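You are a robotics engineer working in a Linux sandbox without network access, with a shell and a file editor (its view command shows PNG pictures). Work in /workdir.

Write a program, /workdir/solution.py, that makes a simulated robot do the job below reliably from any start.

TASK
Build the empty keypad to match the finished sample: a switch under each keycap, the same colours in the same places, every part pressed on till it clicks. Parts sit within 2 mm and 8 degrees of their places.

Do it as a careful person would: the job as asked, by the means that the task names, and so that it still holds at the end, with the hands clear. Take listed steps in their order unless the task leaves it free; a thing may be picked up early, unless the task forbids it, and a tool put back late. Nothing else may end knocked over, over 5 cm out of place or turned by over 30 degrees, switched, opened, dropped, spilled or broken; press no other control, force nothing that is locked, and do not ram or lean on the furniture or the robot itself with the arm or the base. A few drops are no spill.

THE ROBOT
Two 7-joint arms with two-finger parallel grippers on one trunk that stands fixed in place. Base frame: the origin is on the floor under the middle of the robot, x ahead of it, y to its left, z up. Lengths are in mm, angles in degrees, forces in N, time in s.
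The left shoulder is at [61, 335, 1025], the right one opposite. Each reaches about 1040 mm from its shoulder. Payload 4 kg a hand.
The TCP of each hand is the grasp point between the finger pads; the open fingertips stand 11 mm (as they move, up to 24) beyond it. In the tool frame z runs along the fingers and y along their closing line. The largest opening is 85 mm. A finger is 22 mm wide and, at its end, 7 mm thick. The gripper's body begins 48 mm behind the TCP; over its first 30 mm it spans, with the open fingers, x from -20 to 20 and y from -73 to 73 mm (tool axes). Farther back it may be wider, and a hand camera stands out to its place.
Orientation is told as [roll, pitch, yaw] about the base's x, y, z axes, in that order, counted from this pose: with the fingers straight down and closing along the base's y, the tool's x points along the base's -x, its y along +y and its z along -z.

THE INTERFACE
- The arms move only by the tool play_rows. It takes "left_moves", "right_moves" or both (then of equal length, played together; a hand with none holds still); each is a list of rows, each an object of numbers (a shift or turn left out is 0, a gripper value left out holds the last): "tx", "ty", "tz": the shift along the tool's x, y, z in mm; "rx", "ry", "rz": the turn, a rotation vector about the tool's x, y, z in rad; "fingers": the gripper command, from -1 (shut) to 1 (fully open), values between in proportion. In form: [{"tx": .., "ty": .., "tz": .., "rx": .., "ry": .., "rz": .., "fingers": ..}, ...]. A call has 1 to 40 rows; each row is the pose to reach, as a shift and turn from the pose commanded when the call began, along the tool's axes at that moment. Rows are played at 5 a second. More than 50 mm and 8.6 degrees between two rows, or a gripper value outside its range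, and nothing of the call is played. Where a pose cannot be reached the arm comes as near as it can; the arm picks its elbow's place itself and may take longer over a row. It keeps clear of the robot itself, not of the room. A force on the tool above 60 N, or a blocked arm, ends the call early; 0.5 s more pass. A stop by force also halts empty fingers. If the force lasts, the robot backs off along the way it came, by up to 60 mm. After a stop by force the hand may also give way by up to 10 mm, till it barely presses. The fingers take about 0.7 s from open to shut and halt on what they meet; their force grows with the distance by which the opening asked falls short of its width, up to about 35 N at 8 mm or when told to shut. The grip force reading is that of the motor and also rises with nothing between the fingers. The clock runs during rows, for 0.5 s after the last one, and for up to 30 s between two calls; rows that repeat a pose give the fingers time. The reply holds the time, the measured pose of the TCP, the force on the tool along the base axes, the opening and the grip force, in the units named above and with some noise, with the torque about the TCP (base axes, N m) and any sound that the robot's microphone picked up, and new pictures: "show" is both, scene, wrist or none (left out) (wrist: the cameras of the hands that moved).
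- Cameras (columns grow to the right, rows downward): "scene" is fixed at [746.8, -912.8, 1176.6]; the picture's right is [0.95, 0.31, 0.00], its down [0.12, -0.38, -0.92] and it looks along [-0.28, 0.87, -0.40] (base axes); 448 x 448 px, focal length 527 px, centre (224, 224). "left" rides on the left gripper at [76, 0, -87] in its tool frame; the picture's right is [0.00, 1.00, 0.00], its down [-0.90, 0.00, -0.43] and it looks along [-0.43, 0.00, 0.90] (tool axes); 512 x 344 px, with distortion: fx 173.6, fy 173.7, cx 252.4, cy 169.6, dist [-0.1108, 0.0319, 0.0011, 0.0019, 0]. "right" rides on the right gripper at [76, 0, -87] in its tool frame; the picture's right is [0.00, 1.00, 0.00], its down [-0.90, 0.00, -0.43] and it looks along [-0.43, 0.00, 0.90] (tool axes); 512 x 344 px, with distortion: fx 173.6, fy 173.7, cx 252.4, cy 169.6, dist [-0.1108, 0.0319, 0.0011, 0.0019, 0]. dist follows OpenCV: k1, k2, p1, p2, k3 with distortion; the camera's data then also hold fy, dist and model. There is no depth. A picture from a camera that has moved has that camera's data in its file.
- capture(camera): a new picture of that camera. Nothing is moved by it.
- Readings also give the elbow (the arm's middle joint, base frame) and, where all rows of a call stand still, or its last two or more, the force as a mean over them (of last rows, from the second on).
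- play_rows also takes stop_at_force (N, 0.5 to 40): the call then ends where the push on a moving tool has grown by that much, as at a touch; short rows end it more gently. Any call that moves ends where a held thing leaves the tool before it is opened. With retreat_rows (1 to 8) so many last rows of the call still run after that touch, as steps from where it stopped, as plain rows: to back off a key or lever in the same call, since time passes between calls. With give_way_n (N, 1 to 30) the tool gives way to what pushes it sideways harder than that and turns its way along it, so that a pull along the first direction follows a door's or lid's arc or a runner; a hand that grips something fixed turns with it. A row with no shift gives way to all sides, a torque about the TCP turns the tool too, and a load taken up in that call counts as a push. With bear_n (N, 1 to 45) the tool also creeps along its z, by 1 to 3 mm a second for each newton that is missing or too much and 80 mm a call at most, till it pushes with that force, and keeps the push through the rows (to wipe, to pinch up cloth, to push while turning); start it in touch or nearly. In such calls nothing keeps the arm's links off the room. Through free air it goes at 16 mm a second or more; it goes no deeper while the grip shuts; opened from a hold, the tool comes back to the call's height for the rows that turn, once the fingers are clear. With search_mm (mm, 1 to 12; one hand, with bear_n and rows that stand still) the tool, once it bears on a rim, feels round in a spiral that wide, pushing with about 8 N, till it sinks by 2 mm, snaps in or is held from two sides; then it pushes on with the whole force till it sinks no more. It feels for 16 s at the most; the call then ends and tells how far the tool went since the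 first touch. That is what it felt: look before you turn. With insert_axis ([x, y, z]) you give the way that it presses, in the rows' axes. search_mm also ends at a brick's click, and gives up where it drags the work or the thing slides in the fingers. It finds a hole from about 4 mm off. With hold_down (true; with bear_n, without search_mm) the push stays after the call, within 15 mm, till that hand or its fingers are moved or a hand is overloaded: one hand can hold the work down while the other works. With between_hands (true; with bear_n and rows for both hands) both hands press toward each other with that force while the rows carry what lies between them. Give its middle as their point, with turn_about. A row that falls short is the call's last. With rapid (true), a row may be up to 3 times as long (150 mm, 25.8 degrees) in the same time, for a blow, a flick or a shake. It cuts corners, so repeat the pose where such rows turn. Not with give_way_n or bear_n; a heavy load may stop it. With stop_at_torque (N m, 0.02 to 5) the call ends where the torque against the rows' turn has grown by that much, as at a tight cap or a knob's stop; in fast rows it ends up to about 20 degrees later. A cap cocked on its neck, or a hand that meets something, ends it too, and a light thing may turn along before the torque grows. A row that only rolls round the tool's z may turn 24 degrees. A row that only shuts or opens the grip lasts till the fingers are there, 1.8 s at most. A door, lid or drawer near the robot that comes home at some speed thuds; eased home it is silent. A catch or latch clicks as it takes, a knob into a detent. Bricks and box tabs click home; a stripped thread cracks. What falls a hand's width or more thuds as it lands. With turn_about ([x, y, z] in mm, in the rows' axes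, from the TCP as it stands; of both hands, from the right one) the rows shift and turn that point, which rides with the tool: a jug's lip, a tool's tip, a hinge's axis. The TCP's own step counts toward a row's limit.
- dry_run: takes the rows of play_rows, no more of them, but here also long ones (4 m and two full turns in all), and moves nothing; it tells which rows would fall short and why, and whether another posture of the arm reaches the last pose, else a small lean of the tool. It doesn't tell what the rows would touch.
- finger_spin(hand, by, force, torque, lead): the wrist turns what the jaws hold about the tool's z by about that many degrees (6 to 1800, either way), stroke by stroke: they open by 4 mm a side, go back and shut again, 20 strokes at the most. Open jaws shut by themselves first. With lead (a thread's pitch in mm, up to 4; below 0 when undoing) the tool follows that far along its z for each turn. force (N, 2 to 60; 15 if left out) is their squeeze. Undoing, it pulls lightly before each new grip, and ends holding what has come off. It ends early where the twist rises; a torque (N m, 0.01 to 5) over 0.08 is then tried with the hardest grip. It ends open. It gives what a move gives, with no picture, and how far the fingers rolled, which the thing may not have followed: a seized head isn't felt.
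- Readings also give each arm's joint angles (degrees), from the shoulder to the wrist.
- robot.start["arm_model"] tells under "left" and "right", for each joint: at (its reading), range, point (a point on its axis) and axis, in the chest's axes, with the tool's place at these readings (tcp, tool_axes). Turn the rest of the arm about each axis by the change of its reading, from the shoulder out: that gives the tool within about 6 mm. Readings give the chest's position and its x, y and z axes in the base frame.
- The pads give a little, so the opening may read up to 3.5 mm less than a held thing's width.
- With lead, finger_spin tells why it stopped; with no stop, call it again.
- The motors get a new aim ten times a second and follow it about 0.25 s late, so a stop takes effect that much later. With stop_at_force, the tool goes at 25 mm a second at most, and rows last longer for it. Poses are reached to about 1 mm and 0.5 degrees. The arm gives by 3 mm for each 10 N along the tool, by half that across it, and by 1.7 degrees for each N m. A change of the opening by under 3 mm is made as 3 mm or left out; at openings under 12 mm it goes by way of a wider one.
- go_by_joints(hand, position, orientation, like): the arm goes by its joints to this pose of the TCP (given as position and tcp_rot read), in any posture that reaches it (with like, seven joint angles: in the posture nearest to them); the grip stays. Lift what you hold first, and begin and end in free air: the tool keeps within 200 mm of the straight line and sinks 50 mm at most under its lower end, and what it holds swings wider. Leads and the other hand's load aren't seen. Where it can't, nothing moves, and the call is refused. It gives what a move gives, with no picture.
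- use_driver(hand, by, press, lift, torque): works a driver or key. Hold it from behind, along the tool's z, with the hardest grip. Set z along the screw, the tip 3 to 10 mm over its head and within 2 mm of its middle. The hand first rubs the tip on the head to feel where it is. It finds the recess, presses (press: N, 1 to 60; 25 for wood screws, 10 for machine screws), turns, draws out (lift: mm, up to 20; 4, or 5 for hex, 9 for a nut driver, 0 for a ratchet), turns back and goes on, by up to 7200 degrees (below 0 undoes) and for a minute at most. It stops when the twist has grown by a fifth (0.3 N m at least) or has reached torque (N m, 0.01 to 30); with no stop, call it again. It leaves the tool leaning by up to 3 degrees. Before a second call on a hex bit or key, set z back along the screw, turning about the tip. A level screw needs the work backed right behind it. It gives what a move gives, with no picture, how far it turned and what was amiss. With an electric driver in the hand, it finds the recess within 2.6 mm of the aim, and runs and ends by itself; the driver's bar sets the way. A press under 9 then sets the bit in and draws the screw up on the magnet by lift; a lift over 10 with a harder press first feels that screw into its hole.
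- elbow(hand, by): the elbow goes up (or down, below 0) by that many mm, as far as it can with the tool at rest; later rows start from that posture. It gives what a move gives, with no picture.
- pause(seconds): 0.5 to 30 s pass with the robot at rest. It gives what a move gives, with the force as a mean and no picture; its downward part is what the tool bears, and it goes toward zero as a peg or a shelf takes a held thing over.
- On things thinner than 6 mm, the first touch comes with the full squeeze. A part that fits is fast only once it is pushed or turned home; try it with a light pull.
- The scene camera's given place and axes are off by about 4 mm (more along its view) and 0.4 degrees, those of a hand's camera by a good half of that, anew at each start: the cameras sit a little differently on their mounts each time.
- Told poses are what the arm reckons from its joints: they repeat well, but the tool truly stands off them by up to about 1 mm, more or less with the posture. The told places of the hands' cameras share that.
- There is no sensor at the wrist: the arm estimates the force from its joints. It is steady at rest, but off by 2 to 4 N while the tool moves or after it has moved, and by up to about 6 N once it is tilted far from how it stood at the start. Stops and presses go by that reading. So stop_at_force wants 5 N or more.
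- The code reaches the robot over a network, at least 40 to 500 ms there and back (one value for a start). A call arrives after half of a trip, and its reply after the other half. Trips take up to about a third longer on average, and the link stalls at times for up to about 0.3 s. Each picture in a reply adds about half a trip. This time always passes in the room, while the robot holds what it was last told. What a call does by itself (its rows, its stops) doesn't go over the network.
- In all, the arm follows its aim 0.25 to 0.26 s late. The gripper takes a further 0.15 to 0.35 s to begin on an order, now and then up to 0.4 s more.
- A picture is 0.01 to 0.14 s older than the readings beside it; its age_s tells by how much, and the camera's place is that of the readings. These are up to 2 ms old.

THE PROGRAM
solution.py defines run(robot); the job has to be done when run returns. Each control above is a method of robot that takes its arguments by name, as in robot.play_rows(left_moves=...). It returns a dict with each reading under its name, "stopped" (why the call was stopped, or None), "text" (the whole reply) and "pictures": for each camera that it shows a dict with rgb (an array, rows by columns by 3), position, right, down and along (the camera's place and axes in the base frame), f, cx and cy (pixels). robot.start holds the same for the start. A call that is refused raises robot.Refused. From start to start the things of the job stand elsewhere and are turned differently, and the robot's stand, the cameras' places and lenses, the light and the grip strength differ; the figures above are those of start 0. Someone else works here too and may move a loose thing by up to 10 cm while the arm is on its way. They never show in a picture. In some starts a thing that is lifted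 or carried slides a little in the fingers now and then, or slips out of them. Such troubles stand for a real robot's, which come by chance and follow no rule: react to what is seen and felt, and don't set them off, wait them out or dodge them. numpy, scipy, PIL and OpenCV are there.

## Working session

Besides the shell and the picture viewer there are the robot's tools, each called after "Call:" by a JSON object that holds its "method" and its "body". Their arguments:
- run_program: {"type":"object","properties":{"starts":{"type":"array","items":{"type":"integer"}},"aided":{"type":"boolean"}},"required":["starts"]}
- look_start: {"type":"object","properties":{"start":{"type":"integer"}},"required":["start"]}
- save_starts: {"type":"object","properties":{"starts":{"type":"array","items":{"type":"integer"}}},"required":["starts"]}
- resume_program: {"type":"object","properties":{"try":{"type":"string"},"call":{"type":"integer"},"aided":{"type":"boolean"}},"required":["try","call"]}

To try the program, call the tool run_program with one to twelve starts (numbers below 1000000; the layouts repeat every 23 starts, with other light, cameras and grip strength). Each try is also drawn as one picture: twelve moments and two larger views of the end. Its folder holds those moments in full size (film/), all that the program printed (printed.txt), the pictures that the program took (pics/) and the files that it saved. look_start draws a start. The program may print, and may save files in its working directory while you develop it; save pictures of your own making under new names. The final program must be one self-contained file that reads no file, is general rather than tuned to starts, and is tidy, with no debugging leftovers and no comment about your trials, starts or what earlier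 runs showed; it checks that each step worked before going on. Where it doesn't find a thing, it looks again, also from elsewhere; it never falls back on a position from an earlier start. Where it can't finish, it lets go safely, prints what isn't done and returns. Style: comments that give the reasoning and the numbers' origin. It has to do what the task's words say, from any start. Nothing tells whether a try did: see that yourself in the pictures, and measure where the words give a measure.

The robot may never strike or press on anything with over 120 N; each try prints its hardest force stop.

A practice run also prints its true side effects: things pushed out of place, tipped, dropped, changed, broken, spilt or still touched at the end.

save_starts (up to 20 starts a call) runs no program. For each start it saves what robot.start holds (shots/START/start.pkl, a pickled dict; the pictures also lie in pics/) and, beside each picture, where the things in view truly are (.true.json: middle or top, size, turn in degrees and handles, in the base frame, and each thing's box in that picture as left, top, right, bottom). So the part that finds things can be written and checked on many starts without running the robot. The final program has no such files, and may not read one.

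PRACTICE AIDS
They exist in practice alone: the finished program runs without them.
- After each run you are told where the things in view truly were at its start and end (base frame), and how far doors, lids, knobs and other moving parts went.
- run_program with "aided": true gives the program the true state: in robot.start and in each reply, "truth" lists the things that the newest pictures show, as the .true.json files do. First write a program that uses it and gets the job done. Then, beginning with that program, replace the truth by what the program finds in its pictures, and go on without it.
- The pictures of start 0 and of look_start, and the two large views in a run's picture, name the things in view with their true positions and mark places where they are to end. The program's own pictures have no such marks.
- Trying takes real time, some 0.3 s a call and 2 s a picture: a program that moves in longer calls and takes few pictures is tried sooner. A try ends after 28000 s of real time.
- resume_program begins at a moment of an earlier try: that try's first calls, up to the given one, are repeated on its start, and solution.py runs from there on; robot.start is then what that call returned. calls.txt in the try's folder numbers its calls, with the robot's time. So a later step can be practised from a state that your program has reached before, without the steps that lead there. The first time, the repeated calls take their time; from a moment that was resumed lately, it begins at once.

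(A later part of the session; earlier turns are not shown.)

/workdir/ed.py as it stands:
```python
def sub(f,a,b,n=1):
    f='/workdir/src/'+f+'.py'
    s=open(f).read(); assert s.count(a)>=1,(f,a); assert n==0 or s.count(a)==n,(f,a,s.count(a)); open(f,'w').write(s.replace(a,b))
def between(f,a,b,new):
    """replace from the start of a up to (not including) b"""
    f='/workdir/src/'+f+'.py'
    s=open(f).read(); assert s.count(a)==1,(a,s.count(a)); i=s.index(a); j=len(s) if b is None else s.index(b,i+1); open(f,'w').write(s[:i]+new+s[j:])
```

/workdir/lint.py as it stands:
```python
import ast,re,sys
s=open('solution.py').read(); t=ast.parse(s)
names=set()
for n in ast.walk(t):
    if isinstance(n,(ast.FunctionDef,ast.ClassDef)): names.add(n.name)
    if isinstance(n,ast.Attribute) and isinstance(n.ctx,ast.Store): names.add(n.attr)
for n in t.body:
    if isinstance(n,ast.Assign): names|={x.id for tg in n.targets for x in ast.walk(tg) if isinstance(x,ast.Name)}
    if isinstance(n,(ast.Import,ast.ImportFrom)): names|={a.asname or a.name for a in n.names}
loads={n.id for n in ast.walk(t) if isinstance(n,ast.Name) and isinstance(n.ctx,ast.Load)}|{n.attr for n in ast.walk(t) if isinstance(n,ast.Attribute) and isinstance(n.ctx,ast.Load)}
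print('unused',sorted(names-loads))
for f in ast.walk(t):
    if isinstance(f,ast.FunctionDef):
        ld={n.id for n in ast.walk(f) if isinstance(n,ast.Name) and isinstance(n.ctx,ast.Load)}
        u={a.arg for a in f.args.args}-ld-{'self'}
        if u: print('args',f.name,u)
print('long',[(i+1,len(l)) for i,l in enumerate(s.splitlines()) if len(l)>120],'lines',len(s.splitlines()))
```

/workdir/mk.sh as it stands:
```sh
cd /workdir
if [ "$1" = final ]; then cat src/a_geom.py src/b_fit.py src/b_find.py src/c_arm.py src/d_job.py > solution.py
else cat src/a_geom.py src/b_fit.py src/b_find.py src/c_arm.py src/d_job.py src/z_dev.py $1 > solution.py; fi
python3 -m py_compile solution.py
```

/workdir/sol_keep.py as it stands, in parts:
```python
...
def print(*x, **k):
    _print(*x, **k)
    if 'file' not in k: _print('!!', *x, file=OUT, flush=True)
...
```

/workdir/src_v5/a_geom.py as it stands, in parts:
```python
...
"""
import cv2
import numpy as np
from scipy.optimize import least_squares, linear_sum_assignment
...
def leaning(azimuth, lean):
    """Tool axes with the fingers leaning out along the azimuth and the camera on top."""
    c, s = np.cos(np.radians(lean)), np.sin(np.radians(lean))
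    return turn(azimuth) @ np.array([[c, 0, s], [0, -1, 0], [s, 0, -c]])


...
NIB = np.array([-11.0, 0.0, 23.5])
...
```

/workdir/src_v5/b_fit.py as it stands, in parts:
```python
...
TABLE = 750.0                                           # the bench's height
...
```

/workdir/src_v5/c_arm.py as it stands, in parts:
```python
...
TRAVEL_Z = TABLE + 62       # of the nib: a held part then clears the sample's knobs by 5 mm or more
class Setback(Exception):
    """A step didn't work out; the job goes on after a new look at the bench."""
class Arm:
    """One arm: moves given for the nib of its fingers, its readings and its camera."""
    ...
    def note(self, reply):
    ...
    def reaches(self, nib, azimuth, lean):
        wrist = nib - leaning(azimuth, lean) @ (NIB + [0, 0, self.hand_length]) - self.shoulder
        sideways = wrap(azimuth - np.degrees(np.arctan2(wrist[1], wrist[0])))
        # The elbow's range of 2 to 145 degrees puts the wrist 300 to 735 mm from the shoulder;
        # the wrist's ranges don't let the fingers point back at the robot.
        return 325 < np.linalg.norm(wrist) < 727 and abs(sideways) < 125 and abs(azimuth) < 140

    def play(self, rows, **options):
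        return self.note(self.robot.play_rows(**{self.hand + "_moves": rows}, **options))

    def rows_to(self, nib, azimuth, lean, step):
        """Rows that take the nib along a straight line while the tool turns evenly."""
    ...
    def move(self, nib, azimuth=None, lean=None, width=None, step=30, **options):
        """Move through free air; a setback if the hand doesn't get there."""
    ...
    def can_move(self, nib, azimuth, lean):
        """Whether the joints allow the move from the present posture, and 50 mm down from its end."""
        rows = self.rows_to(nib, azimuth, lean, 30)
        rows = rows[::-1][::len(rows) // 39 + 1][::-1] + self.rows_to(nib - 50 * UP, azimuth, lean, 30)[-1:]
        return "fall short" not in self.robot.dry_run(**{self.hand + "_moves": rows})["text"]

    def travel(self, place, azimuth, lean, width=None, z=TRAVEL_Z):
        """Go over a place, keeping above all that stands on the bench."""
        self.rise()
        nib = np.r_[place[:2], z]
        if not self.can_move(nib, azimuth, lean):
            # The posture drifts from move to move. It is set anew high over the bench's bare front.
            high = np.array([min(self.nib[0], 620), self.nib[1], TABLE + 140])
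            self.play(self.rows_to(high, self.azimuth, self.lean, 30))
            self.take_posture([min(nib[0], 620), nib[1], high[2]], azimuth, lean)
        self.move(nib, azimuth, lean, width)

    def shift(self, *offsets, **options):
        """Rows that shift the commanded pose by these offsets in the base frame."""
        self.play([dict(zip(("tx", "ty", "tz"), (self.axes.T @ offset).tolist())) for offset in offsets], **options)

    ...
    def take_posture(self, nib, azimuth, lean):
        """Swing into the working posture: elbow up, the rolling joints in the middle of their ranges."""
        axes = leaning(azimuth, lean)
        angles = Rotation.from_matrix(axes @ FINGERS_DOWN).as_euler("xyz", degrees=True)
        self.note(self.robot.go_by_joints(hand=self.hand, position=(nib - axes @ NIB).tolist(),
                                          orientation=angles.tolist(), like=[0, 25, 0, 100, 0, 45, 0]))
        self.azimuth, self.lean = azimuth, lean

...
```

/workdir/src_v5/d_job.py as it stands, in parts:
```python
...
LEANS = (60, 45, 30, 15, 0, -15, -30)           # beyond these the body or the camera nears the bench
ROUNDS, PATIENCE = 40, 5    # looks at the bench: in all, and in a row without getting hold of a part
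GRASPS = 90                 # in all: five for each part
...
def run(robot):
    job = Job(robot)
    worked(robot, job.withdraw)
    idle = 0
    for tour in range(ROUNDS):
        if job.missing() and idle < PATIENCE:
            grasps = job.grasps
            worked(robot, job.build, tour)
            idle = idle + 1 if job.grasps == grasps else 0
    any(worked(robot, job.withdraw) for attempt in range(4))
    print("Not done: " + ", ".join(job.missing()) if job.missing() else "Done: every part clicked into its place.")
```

View /workdir/v/s66.png

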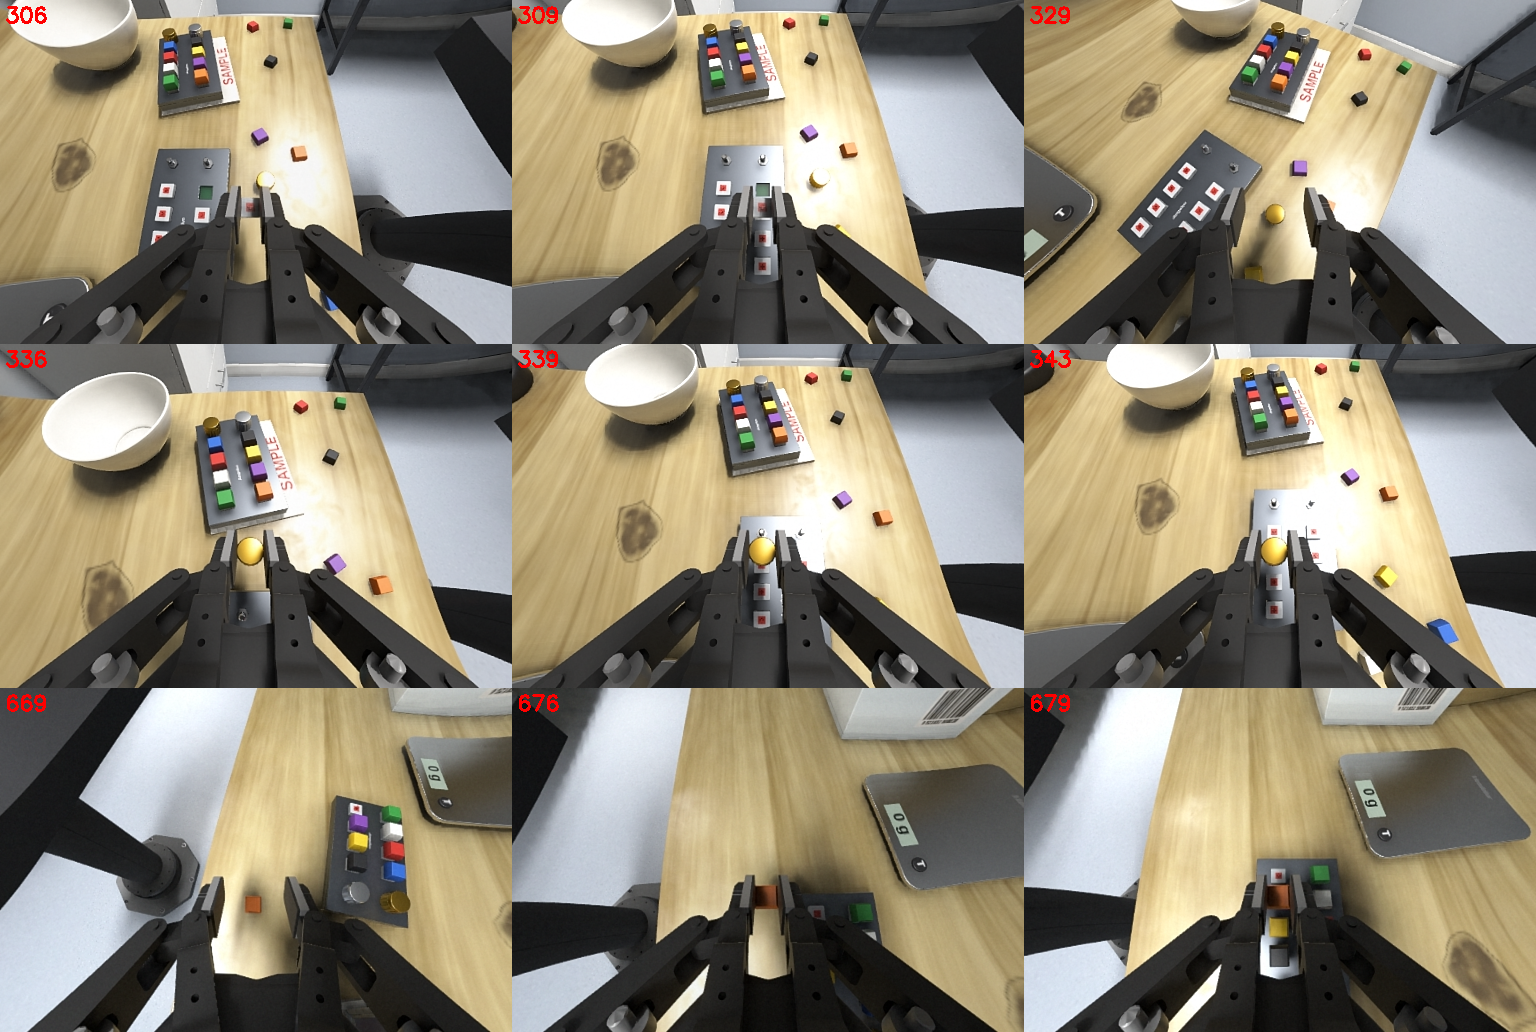

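View /workdir/runs/031_start66/film.png

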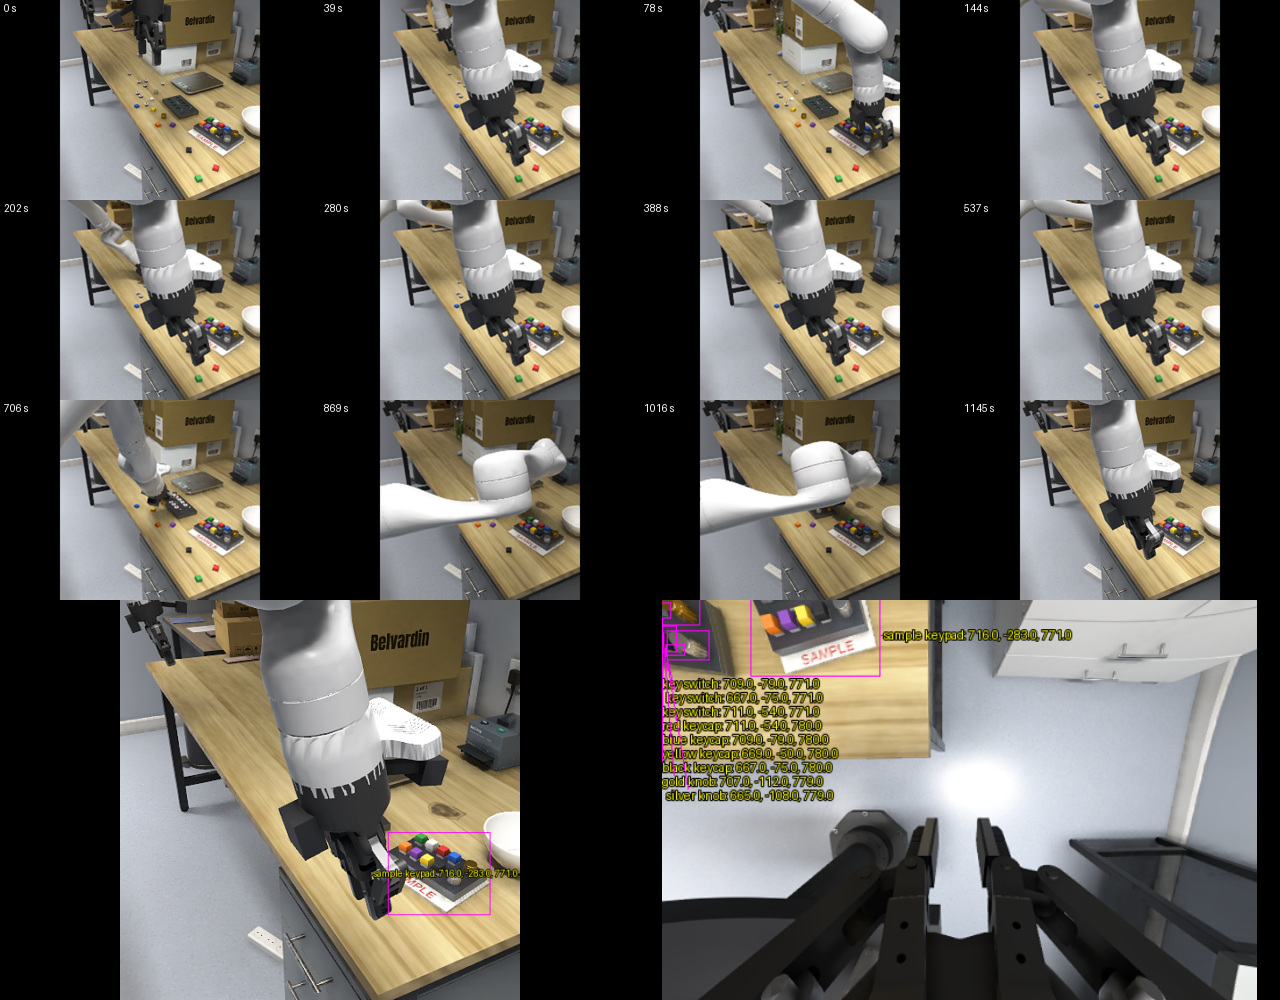

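Call:
{"method": "run_program", "body": {"starts": [68,69,70,71,72]}}

```text
start 68: the program ran to its end; ended at 1055 s after 729 calls; force stops 0; side effects: none; picture: runs/032_start68/film.png
truly, at the start (base frame, mm): key switch middle [642.0, 91.0, 758.0], turned 108.0 degrees; key switch middle [755.0, 371.0, 758.0], turned 79.0 degrees; key switch middle [691.0, 261.0, 758.0], turned 148.0 degrees; key switch middle [725.0, 158.0, 758.0], turned -179.0 degrees; key switch middle [766.0, 110.0, 758.0], turned -31.0 degrees; key switch middle [758.0, 194.0, 758.0], turned 20.0 degrees; key switch middle [603.0, 244.0, 758.0], turned 25.0 degrees; key switch middle [623.0, -10.0, 758.0], turned -28.0 degrees; green keycap middle [631.0, -394.0, 756.0], turned -50.0 degrees; white keycap middle [646.0, -84.0, 756.0], turned 141.0 degrees; red keycap middle [590.0, -298.0, 756.0], turned 124.0 degrees; blue keycap middle [681.0, 165.0, 756.0], turned -110.0 degrees; orange keycap middle [638.0, -281.0, 756.0], turned 13.0 degrees; purple keycap middle [672.0, -176.0, 756.0], turned 141.0 degrees; yellow keycap middle [676.0, -297.0, 756.0], turned 3.0 degrees; black keycap middle [608.0, -122.0, 756.0], turned -11.0 degrees
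truly, at the end (base frame, mm): key switch middle [728.0, -7.0, 771.0], turned 179.0 degrees; key switch middle [727.0, -82.0, 771.0], turned 0.0 degrees; key switch middle [770.0, -58.0, 771.0], turned 179.0 degrees; key switch middle [728.0, -32.0, 771.0], turned 179.0 degrees; key switch middle [728.0, -57.0, 771.0], turned -1.0 degrees; key switch middle [770.0, -33.0, 771.0], turned 89.0 degrees; key switch middle [770.0, -8.0, 771.0], turned 89.0 degrees; key switch middle [769.0, -83.0, 771.0], turned -1.0 degrees; green keycap middle [613.0, -116.0, 759.0], turned 60.0 degrees; white keycap middle [770.0, -33.0, 780.0], turned 179.0 degrees; red keycap middle [770.0, -58.0, 780.0], turned 179.0 degrees; blue keycap middle [769.0, -83.0, 780.0], turned -91.0 degrees; orange keycap middle [728.0, -7.0, 780.0], turned 89.0 degrees; purple keycap middle [728.0, -32.0, 780.0], turned -90.0 degrees; yellow keycap middle [728.0, -57.0, 780.0], turned 89.0 degrees; black keycap middle [727.0, -82.0, 780.0], turned 0.0 degrees
Setback: the right hand didn't get to [768.  52. 812.]: stopped in row 9 (right hand): the held thing left the tool; the commanded pose is now the measured one
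Setback: it found no way there; nothing moved
Setback: it found no way there; nothing moved
Setback: it found no way there; nothing moved
Setback: it found no way there; nothing moved
Setback: it found no way there; nothing moved
Setback: it found no way there; nothing moved
Setback: it found no way there; nothing moved
Not done: the cap at place 1

start 69: the program ran to its end; ended at 888 s after 563 calls; force stops 0; side effects: none; picture: runs/032_start69/film.png
truly, at the start (base frame, mm): key switch middle [663.0, 186.0, 758.0], turned 126.0 degrees; key switch middle [625.0, 62.0, 758.0], turned -24.0 degrees; key switch middle [604.0, 228.0, 758.0], turned -166.0 degrees; key switch middle [567.0, -84.0, 758.0], turned 75.0 degrees; key switch middle [738.0, 256.0, 758.0], turned 34.0 degrees; key switch middle [726.0, 128.0, 758.0], turned -101.0 degrees; key switch middle [679.0, 103.0, 758.0], turned 58.0 degrees; key switch middle [669.0, 241.0, 758.0], turned -128.0 degrees; green keycap middle [534.0, -291.0, 756.0], turned 92.0 degrees; white keycap middle [536.0, -133.0, 756.0], turned -171.0 degrees; red keycap middle [516.0, -86.0, 756.0], turned -87.0 degrees; blue keycap middle [592.0, -124.0, 756.0], turned -180.0 degrees; orange keycap middle [712.0, -430.0, 756.0], turned -83.0 degrees; purple keycap middle [581.0, -234.0, 756.0], turned 27.0 degrees; yellow keycap middle [565.0, 74.0, 756.0], turned -60.0 degrees; black keycap middle [562.0, -359.0, 756.0], turned -24.0 degrees
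truly, at the end (base frame, mm): key switch middle [718.0, -81.0, 771.0], turned 0.0 degrees; key switch middle [718.0, -56.0, 771.0], turned -89.0 degrees; key switch middle [676.0, -56.0, 771.0], turned 91.0 degrees; key switch middle [676.0, -81.0, 771.0], turned 1.0 degrees; key switch middle [676.0, -31.0, 771.0], turned -90.0 degrees; green keycap middle [718.0, -6.0, 780.0], turned 91.0 degrees; white keycap middle [718.0, -31.0, 780.0], turned -179.0 degrees; red keycap middle [718.0, -56.0, 780.0], turned -90.0 degrees; blue keycap middle [718.0, -81.0, 780.0], turned -89.0 degrees; orange keycap middle [676.0, -6.0, 780.0], turned 1.0 degrees; purple keycap middle [676.0, -31.0, 780.0], turned -179.0 degrees; yellow keycap middle [676.0, -56.0, 780.0], turned 0.0 degrees; black keycap middle [676.0, -81.0, 780.0], turned 3.0 degrees; gold knob middle [719.0, -114.0, 779.0], turned 174.0 degrees; silver knob middle [677.0, -114.0, 779.0], turned -121.0 degrees; sample keypad middle [679.0, -239.0, 771.0], turned -90.0 degrees
Setback: the fingers shut to 0.0 mm on a switch
Done: every part clicked into its place.

start 70: the program ran to its end; ended at 804 s after 554 calls; force stops 0; side effects: none; picture: runs/032_start70/film.png
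truly, at the start (base frame, mm): key switch middle [597.0, 156.0, 758.0], turned -122.0 degrees; key switch middle [631.0, 6.0, 758.0], turned 96.0 degrees; key switch middle [631.0, 69.0, 758.0], turned 115.0 degrees; key switch middle [545.0, 87.0, 758.0], turned 85.0 degrees; key switch middle [668.0, 320.0, 758.0], turned 151.0 degrees; key switch middle [704.0, 113.0, 758.0], turned -40.0 degrees; key switch middle [626.0, -62.0, 758.0], turned -30.0 degrees; key switch middle [674.0, 53.0, 758.0], turned -152.0 degrees; green keycap middle [743.0, 77.0, 756.0], turned 88.0 degrees; white keycap middle [633.0, -173.0, 756.0], turned -48.0 degrees; red keycap middle [578.0, -116.0, 756.0], turned 174.0 degrees; blue keycap middle [535.0, -381.0, 756.0], turned -104.0 degrees; orange keycap middle [611.0, -298.0, 756.0], turned -167.0 degrees; purple keycap middle [653.0, -425.0, 756.0], turned -31.0 degrees; yellow keycap middle [569.0, -285.0, 756.0], turned -29.0 degrees; black keycap middle [531.0, -10.0, 756.0], turned -87.0 degrees
truly, at the end (base frame, mm): key switch middle [676.0, -29.0, 771.0], turned 180.0 degrees; key switch middle [676.0, -79.0, 771.0], turned 0.0 degrees; key switch middle [676.0, -54.0, 771.0], turned 0.0 degrees; key switch middle [718.0, -54.0, 771.0], turned 89.0 degrees; key switch middle [718.0, -79.0, 771.0], turned -90.0 degrees; green keycap middle [718.0, -4.0, 780.0], turned 0.0 degrees; white keycap middle [718.0, -29.0, 780.0], turned -90.0 degrees; red keycap middle [718.0, -54.0, 780.0], turned 91.0 degrees; blue keycap middle [718.0, -79.0, 780.0], turned 180.0 degrees; orange keycap middle [676.0, -4.0, 780.0], turned -180.0 degrees; purple keycap middle [676.0, -29.0, 780.0], turned 0.0 degrees; yellow keycap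 middle [676.0, -54.0, 780.0], turned -90.0 degrees; black keycap middle [676.0, -79.0, 780.0], turned -90.0 degrees; gold knob middle [718.0, -112.0, 779.0], turned 152.0 degrees; silver knob middle [676.0, -112.0, 779.0], turned -46.0 degrees; sample keypad middle [722.0, -290.0, 771.0], turned -84.0 degrees
Done: every part clicked into its place.

start 71: the program ran to its end; ended at 832 s after 579 calls; force stops 0; side effects: none; picture: runs/032_start71/film.png
truly, at the start (base frame, mm): key switch middle [737.0, 200.0, 758.0], turned 113.0 degrees; key switch middle [588.0, -67.0, 758.0], turned 1.0 degrees; key switch middle [595.0, 178.0, 758.0], turned -152.0 degrees; key switch middle [630.0, -56.0, 758.0], turned -67.0 degrees; key switch middle [613.0, 47.0, 758.0], turned 90.0 degrees; key switch middle [784.0, 260.0, 758.0], turned -172.0 degrees; key switch middle [740.0, 150.0, 758.0], turned -61.0 degrees; key switch middle [780.0, 77.0, 758.0], turned 33.0 degrees; green keycap middle [592.0, -130.0, 756.0], turned -101.0 degrees; white keycap middle [567.0, -459.0, 756.0], turned 129.0 degrees; red keycap middle [590.0, -300.0, 756.0], turned -171.0 degrees; blue keycap middle [783.0, -270.0, 756.0], turned -34.0 degrees; orange keycap middle [596.0, -255.0, 756.0], turned -167.0 degrees; purple keycap middle [659.0, -117.0, 756.0], turned -38.0 degrees; yellow keycap middle [682.0, 2.0, 756.0], turned -15.0 degrees; black keycap middle [779.0, 16.0, 756.0], turned 0.0 degrees
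truly, at the end (base frame, mm): key switch middle [728.0, -59.0, 771.0], turned 180.0 degrees; key switch middle [728.0, -84.0, 771.0], turned 0.0 degrees; key switch middle [770.0, -109.0, 771.0], turned 0.0 degrees; key switch middle [728.0, -109.0, 771.0], turned 90.0 degrees; key switch middle [728.0, -134.0, 771.0], turned 90.0 degrees; key switch middle [770.0, -134.0, 771.0], turned 0.0 degrees; green keycap middle [770.0, -59.0, 780.0], turned -90.0 degrees; white keycap middle [770.0, -84.0, 780.0], turned -180.0 degrees; red keycap middle [770.0, -109.0, 780.0], turned 179.0 degrees; blue keycap middle [770.0, -134.0, 780.0], turned 90.0 degrees; orange keycap middle [728.0, -59.0, 780.0], turned 178.0 degrees; purple keycap middle [728.0, -84.0, 780.0], turned 0.0 degrees; yellow keycap middle [728.0, -109.0, 780.0], turned 90.0 degrees; black keycap middle [728.0, -134.0, 780.0], turned 89.0 degrees; gold knob middle [770.0, -167.0, 779.0], turned -148.0 degrees; silver knob middle [728.0, -167.0, 779.0], turned 42.0 degrees
Done: every part clicked into its place.

start 72: the program ran to its end; ended at 988 s after 605 calls; force stops 0; side effects: none; picture: runs/032_start72/film.png
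truly, at the start (base frame, mm): key switch middle [691.0, 147.0, 758.0], turned 114.0 degrees; key switch middle [794.0, 146.0, 758.0], turned -43.0 degrees; key switch middle [625.0, 220.0, 758.0], turned -61.0 degrees; key switch middle [732.0, 394.0, 758.0], turned -75.0 degrees; key switch middle [639.0, 158.0, 758.0], turned -69.0 degrees; key switch middle [641.0, 289.0, 758.0], turned -147.0 degrees; key switch middle [724.0, 196.0, 758.0], turned -159.0 degrees; key switch middle [650.0, 324.0, 758.0], turned 80.0 degrees; green keycap middle [667.0, -9.0, 756.0], turned -120.0 degrees; white keycap middle [643.0, 58.0, 756.0], turned 30.0 degrees; red keycap middle [632.0, -267.0, 756.0], turned -136.0 degrees; blue keycap middle [664.0, -121.0, 756.0], turned -167.0 degrees; orange keycap middle [581.0, -259.0, 756.0], turned -108.0 degrees; purple keycap middle [738.0, -124.0, 756.0], turned 140.0 degrees; yellow keycap middle [581.0, -125.0, 756.0], turned -46.0 degrees; black keycap middle [610.0, -191.0, 756.0], turned -101.0 degrees
truly, at the end (base frame, mm): key switch middle [728.0, -32.0, 771.0], turned -179.0 degrees; key switch middle [770.0, -32.0, 771.0], turned 1.0 degrees; green keycap middle [768.0, 43.0, 780.0], turned -88.0 degrees; white keycap middle [769.0, 18.0, 780.0], turned 90.0 degrees; red keycap middle [769.0, -7.0, 780.0], turned -89.0 degrees; blue keycap middle [770.0, -32.0, 780.0], turned -89.0 degrees; orange keycap middle [726.0, 43.0, 780.0], turned -89.0 degrees; purple keycap middle [727.0, 18.0, 780.0], turned 178.0 degrees; yellow keycap middle [727.0, -7.0, 780.0], turned 1.0 degrees; black keycap middle [728.0, -32.0, 780.0], turned -88.0 degrees; gold knob middle [771.0, -65.0, 779.0], turned 134.0 degrees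; silver knob middle [729.0, -65.0, 779.0], turned -36.0 degrees; sample keypad middle [731.0, -247.0, 771.0], turned -83.0 degrees
Setback: the fingers shut to 0.0 mm on a switch
Done: every part clicked into its place.
```

```bash
cd /workdir; tail -45 runs/032_start68/calls.txt; ls runs/032_start68/pics | sort -n | tail -8
```

```text
678 993.8 s play_rows
679 994.8 s play_rows
680 996.2 s play_rows
681 996.3 s dry_run
682 1000.9 s play_rows
683 1003.9 s go_by_joints
684 1004.0 s dry_run
685 1010.0 s play_rows
686 1011.0 s play_rows
687 1012.5 s play_rows
688 1014.3 s play_rows
689 1015.5 s play_rows
690 1017.1 s play_rows
691 1017.2 s dry_run
692 1018.8 s play_rows
693 1019.7 s play_rows
694 1019.9 s dry_run
695 1020.6 s play_rows
696 1021.5 s play_rows
697 1021.6 s dry_run
698 1022.4 s play_rows
699 1023.3 s play_rows
700 1023.5 s dry_run
701 1024.3 s play_rows
702 1025.2 s play_rows
703 1025.3 s dry_run
704 1026.1 s play_rows
705 1027.0 s play_rows
706 1027.2 s dry_run
707 1028.0 s play_rows
708 1028.9 s play_rows
709 1029.0 s dry_run
710 1029.8 s play_rows
711 1030.7 s play_rows
712 1030.8 s dry_run
713 1031.6 s play_rows
714 1039.0 s go_by_joints
715 1040.5 s play_rows
716 1041.8 s play_rows
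717 1044.2 s play_rows
718 1045.4 s play_rows
719 1047.0 s play_rows
720 1047.1 s dry_run
721 1052.3 s play_rows
722 1054.9 s go_by_joints
712_right.json
712_right.png
719_right.json
719_right.png
722_right.json
722_right.png
738_left.json
738_left.png
```

View /workdir/runs/032_start68/film.png

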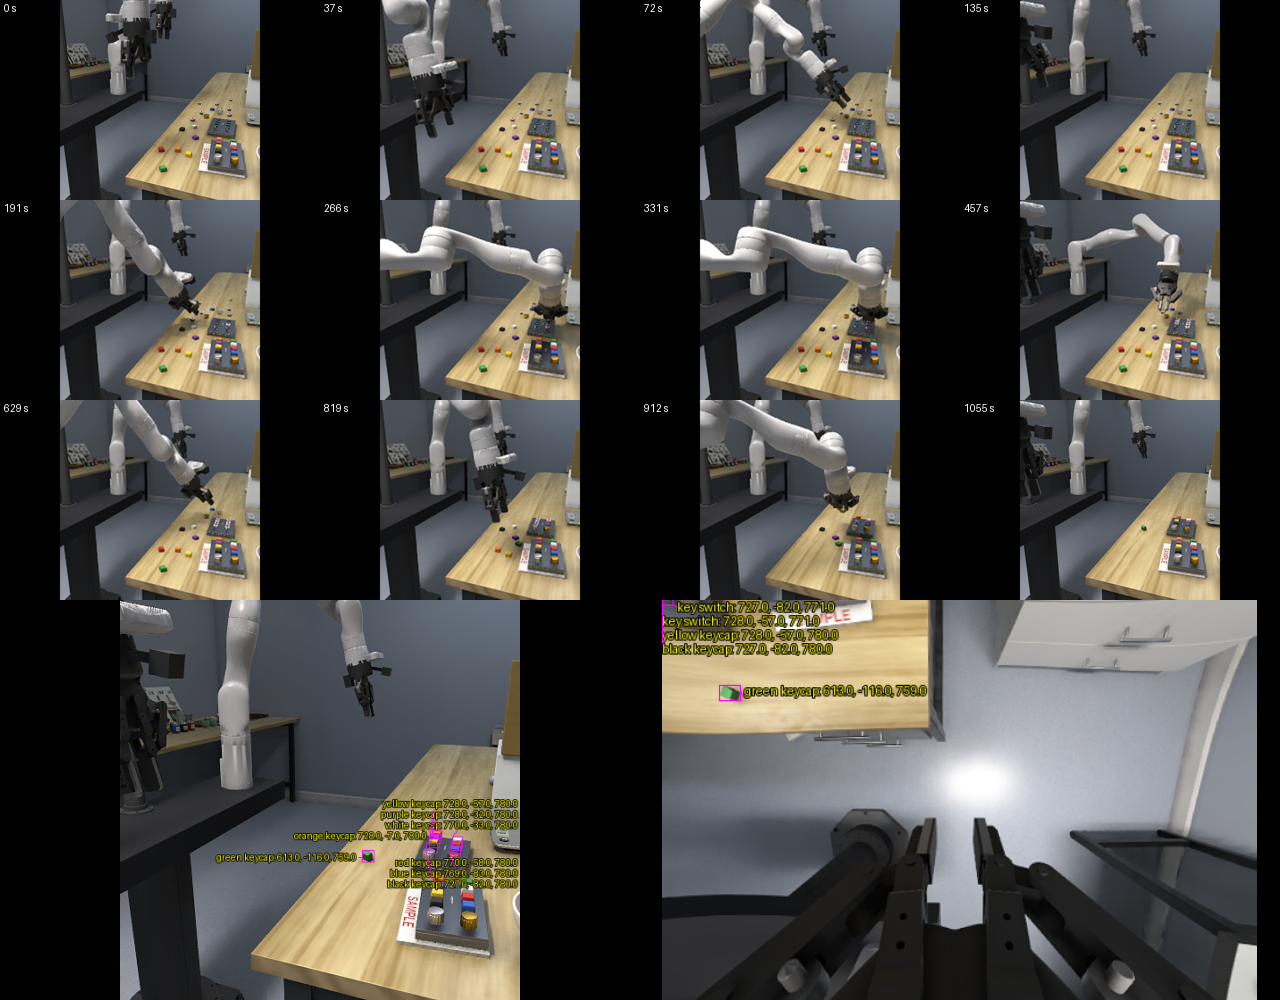

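```bash
cd /workdir; cp solution.py sol_keep.py; cat > x_way.py <<'E'

def run(robot):
    np.set_printoptions(suppress=True, precision=0, linewidth=200)
    a = Arm(robot, "left")
    print(a.nib, "az %.0f lean %.0f" % (a.azimuth, a.lean), a.width, robot.start["left_joint angles"], robot.start["left_elbow"])
    m = robot.start["arm_model"]["left"]; print(m["range"])
    for lean in (-30, -15, 60):
        for az in (-60, -90, -30, 0, 30, 60, 90):
            nib = np.array([620., -110., TRAVEL_Z])
            if a.reaches(nib, az, lean):
                rows = a.rows_to(nib, az, lean, 30)
                t = robot.dry_run(left_moves=rows[:40])["text"]
                print(lean, az, a.reaches(np.r_[nib[:2], TABLE + 140], az, lean), len(rows), t[:260].replace("\n", " | ") if "fall short" in t else "ok")
E
cat src/a_geom.py src/b_fit.py src/b_find.py src/c_arm.py src/d_job.py x_way.py > solution.py
```

```text
(no output)
```

Call:
{"method": "resume_program", "body": {"try": "032_start68", "call": 692}}

```text
start 68: the program ran to its end; ended at 1020 s after 9 calls; force stops 0; side effects: pad key green is still touched; picture: runs/033_start68/film.png
truly, at the start (base frame, mm): key switch middle [642.0, 91.0, 758.0], turned 108.0 degrees; key switch middle [755.0, 371.0, 758.0], turned 79.0 degrees; key switch middle [691.0, 261.0, 758.0], turned 148.0 degrees; key switch middle [725.0, 158.0, 758.0], turned -179.0 degrees; key switch middle [766.0, 110.0, 758.0], turned -31.0 degrees; key switch middle [758.0, 194.0, 758.0], turned 20.0 degrees; key switch middle [603.0, 244.0, 758.0], turned 25.0 degrees; key switch middle [623.0, -10.0, 758.0], turned -28.0 degrees; green keycap middle [631.0, -394.0, 756.0], turned -50.0 degrees;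 white keycap middle [646.0, -84.0, 756.0], turned 141.0 degrees; red keycap middle [590.0, -298.0, 756.0], turned 124.0 degrees; blue keycap middle [681.0, 165.0, 756.0], turned -110.0 degrees; orange keycap middle [638.0, -281.0, 756.0], turned 13.0 degrees; purple keycap middle [672.0, -176.0, 756.0], turned 141.0 degrees; yellow keycap middle [676.0, -297.0, 756.0], turned 3.0 degrees; black keycap middle [608.0, -122.0, 756.0], turned -11.0 degrees
truly, at the end (base frame, mm): key switch middle [728.0, -7.0, 771.0], turned 179.0 degrees; key switch middle [727.0, -82.0, 771.0], turned 0.0 degrees; key switch middle [770.0, -58.0, 771.0], turned 179.0 degrees; key switch middle [728.0, -32.0, 771.0], turned 179.0 degrees; key switch middle [728.0, -57.0, 771.0], turned -1.0 degrees; key switch middle [770.0, -33.0, 771.0], turned 89.0 degrees; key switch middle [770.0, -8.0, 771.0], turned 89.0 degrees; key switch middle [769.0, -83.0, 771.0], turned -1.0 degrees; green keycap middle [626.0, -220.0, 893.0], turned -27.0 degrees; white keycap middle [770.0, -33.0, 780.0], turned 179.0 degrees; red keycap middle [770.0, -58.0, 780.0], turned 179.0 degrees; blue keycap middle [769.0, -83.0, 780.0], turned -91.0 degrees; orange keycap middle [728.0, -7.0, 780.0], turned 89.0 degrees; purple keycap middle [728.0, -32.0, 780.0], turned -90.0 degrees; yellow keycap middle [728.0, -57.0, 780.0], turned 89.0 degrees; black keycap middle [727.0, -82.0, 780.0], turned 0.0 degrees
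[ 620. -218.  890.] az -27 lean 60 17.6 [76.5, 53.7, 39.2, 91.8, -14.8, -11.2, -23.7] [145.8, -1.1, 1271.0]
[[-175.0, 175.0], [-126.0, 126.0], [-175.0, 175.0], [2.0, 145.0], [-175.0, 175.0], [-117.0, 117.0], [-175.0, 175.0]]
-30 60 True 22 left hand would fall short: row 13, 14, 15, 16, 17, 18, 19 (row 13: joint 4 at its end (1 is at the shoulder); short by 6.0 mm and 5.0 degrees; another posture of the arm reaches the last pose)
-30 90 True 26 left hand would fall short: row 13, 14, 15, 16, 17, 18 (row 13: joint 4 at its end (1 is at the shoulder); short by 3.0 mm and 3.0 degrees; another posture of the arm reaches the last pose)
-15 60 False 21 left hand would fall short: row 16 (row 16: joint 4 at its end (1 is at the shoulder); short by 7.0 mm and 6.0 degrees; another posture of the arm reaches the last pose)
-15 90 True 25 left hand would fall short: row 14, 15, 16, 17, 18, 19 (row 14: joint 4 at its end (1 is at the shoulder); short by 6.0 mm and 6.0 degrees; another posture of the arm reaches the last pose)
60 -60 True 7 ok
60 -90 True 12 ok
60 -30 True 6 ok
60 0 True 6 ok
60 30 True 11 ok
```

```bash
cd /workdir; cat > x_way.py <<'E'

def run(robot):
    np.set_printoptions(suppress=True, precision=0, linewidth=200)
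    a = Arm(robot, "left")
    s = robot.start
    home = dict(hand="left", position=s["left_position"], orientation=s["left_tcp_rot"], like=s["left_joint angles"])
    dist = lambda nib, az, lean: np.linalg.norm(nib - leaning(az, lean) @ (NIB + [0, 0, a.hand_length]) - a.shoulder)
    for xy, az, lean in (((624, -128), 60, -30), ((624, -128), 90, -30), ((612, -140), 60, -30), ((636, -116), 90, -30), ((612, -116), 60, -15), ((600, -150), 90, -30)):
        nib = np.r_[xy, TRAVEL_Z]
        if not a.reaches(nib, az, lean):
            print(xy, az, lean, "not in reach"); continue
        there = np.array([min(nib[0], 620), nib[1], TABLE + 140])
        out = [xy, az, lean, "low %.0f" % dist(nib, az, lean)]
        for pull in (0, 0.1, 0.2, 0.35, 0.5):
            w = there + pull * (a.shoulder - there) * [0, 1, 0]
            try:
                a.take_posture(w, az, lean)
            except robot.Refused as e:
                out.append("%.2f(%.0f) refused %s" % (pull, dist(w, az, lean), str(e)[:22])); continue
            out.append("%.2f(%.0f) OK then %s" % (pull, dist(w, az, lean), a.can_move(nib, az, lean)))
            try: a.note(robot.go_by_joints(**home))
            except robot.Refused: out.append("no way home")
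            break
        print(*out, sep=" | ")
E
cat src/a_geom.py src/b_fit.py src/b_find.py src/c_arm.py src/d_job.py x_way.py > solution.py
```

```text
(no output)
```

Call:
{"method": "resume_program", "body": {"try": "032_start68", "call": 692}}

```text
start 68: the program ran to its end; ended at 1109 s after 28 calls; force stops 0; side effects: pad key green is still touched; picture: runs/034_start68/film.png
truly, at the start (base frame, mm): key switch middle [642.0, 91.0, 758.0], turned 108.0 degrees; key switch middle [755.0, 371.0, 758.0], turned 79.0 degrees; key switch middle [691.0, 261.0, 758.0], turned 148.0 degrees; key switch middle [725.0, 158.0, 758.0], turned -179.0 degrees; key switch middle [766.0, 110.0, 758.0], turned -31.0 degrees; key switch middle [758.0, 194.0, 758.0], turned 20.0 degrees; key switch middle [603.0, 244.0, 758.0], turned 25.0 degrees; key switch middle [623.0, -10.0, 758.0], turned -28.0 degrees; green keycap middle [631.0, -394.0, 756.0], turned -50.0 degrees; white keycap middle [646.0, -84.0, 756.0], turned 141.0 degrees; red keycap middle [590.0, -298.0, 756.0], turned 124.0 degrees; blue keycap middle [681.0, 165.0, 756.0], turned -110.0 degrees; orange keycap middle [638.0, -281.0, 756.0], turned 13.0 degrees; purple keycap middle [672.0, -176.0, 756.0], turned 141.0 degrees; yellow keycap middle [676.0, -297.0, 756.0], turned 3.0 degrees; black keycap middle [608.0, -122.0, 756.0], turned -11.0 degrees
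truly, at the end (base frame, mm): key switch middle [728.0, -7.0, 771.0], turned 179.0 degrees; key switch middle [727.0, -82.0, 771.0], turned 0.0 degrees; key switch middle [770.0, -58.0, 771.0], turned 179.0 degrees; key switch middle [728.0, -32.0, 771.0], turned 179.0 degrees; key switch middle [728.0, -57.0, 771.0], turned -1.0 degrees; key switch middle [770.0, -33.0, 771.0], turned 89.0 degrees; key switch middle [770.0, -8.0, 771.0], turned 89.0 degrees; key switch middle [769.0, -83.0, 771.0], turned -1.0 degrees; green keycap middle [600.0, -145.0, 884.0], turned 72.0 degrees; white keycap middle [770.0, -33.0, 780.0], turned 179.0 degrees; red keycap middle [770.0, -58.0, 780.0], turned 179.0 degrees; blue keycap middle [769.0, -83.0, 780.0], turned -91.0 degrees; orange keycap middle [728.0, -7.0, 780.0], turned 89.0 degrees; purple keycap middle [728.0, -32.0, 780.0], turned -90.0 degrees; yellow keycap middle [728.0, -57.0, 780.0], turned 89.0 degrees; black keycap middle [727.0, -82.0, 780.0], turned 0.0 degrees
(624, -128) | 60 | -30 | low 723 | 0.00(732) refused it found no way there; | 0.10(714) refused it found no way there; | 0.20(698) refused it found no way there; | 0.35(680) OK then True
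(624, -128) | 90 | -30 | low 634 | 0.00(644) refused it found no way there; | 0.10(625) OK then True
(612, -140) | 60 | -30 | low 718 | 0.00(730) refused it found no way there; | 0.10(710) refused it found no way there; | 0.20(694) refused it found no way there; | 0.35(674) OK then True
(636, -116) | 90 | -30 | low 640 | 0.00(639) refused it found no way there; | 0.10(621) OK then True
(612, -116) | 60 | -15 | low 709 | 0.00(725) refused it found no way there; | 0.10(704) refused it found no way there; | 0.20(685) OK then True
(600, -150) | 90 | -30 | low 624 | 0.00(637) OK then True | no way home
```

```bash
cd /workdir; cat > e1.py <<'E'
from ed import *
between('c_arm','''            # The posture drifts from move to move.''','''    def shift(self, *offsets''','''            self.renew_posture(nib, azimuth, lean)
        self.move(nib, azimuth, lean, width)

    def renew_posture(self, nib, azimuth, lean):
        """The posture drifts from move to move. It is set anew high over the bench's bare front:
        by the goal, or nearer the arm's own side, as a stretched arm has no room to swing."""
        high = np.array([min(self.nib[0], 620), self.nib[1], TABLE + 140])
        self.play(self.rows_to(high, self.azimuth, self.lean, 30))
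        for y in np.linspace(nib[1], self.shoulder[1], 6):
            with suppress(self.robot.Refused):
                return self.take_posture([min(nib[0], 620), y, high[2]], azimuth, lean)
        raise Setback(f"the {self.hand} arm finds no way to {nib.round()}")

''')
sub('a_geom','''import cv2
import numpy''','''from contextlib import suppress

import cv2
import numpy''')
sub('d_job','''            idle = idle + 1 if job.grasps == grasps else 0''','''            idle = 0 if job.held or job.grasps > grasps else idle + 1''')
sub('d_job','''# looks at the bench: in all, and in a row without getting hold of a part''','''# looks at the bench: in all, and in a row with empty hands''')
E
python3 e1.py; sh mk.sh final; python3 lint.py; diff -r src_v5 src; rm -rf src_v6; cp -r src src_v6
```

```text
unused ['__init__', 'run']
long [] lines 1396
diff -r src_v5/a_geom.py src/a_geom.py
10a11,12
> from contextlib import suppress
> 
diff -r src_v5/c_arm.py src/c_arm.py
103,106c103
<             # The posture drifts from move to move. It is set anew high over the bench's bare front.
<             high = np.array([min(self.nib[0], 620), self.nib[1], TABLE + 140])
<             self.play(self.rows_to(high, self.azimuth, self.lean, 30))
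<             self.take_posture([min(nib[0], 620), nib[1], high[2]], azimuth, lean)
---
>             self.renew_posture(nib, azimuth, lean)
107a105,114
> 
>     def renew_posture(self, nib, azimuth, lean):
>         """The posture drifts from move to move. It is set anew high over the bench's bare front:
>         by the goal, or nearer the arm's own side, as a stretched arm has no room to swing."""
>         high = np.array([min(self.nib[0], 620), self.nib[1], TABLE + 140])
>         self.play(self.rows_to(high, self.azimuth, self.lean, 30))
>         for y in np.linspace(nib[1], self.shoulder[1], 6):
>             with suppress(self.robot.Refused):
>                 return self.take_posture([min(nib[0], 620), y, high[2]], azimuth, lean)
>         raise Setback(f"the {self.hand} arm finds no way to {nib.round()}")
diff -r src_v5/d_job.py src/d_job.py
9c9
< ROUNDS, PATIENCE = 40, 5    # looks at the bench: in all, and in a row without getting hold of a part
---
> ROUNDS, PATIENCE = 40, 5    # looks at the bench: in all, and in a row with empty hands
517c517
<             idle = idle + 1 if job.grasps == grasps else 0
---
>             idle = 0 if job.held or job.grasps > grasps else idle + 1
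```

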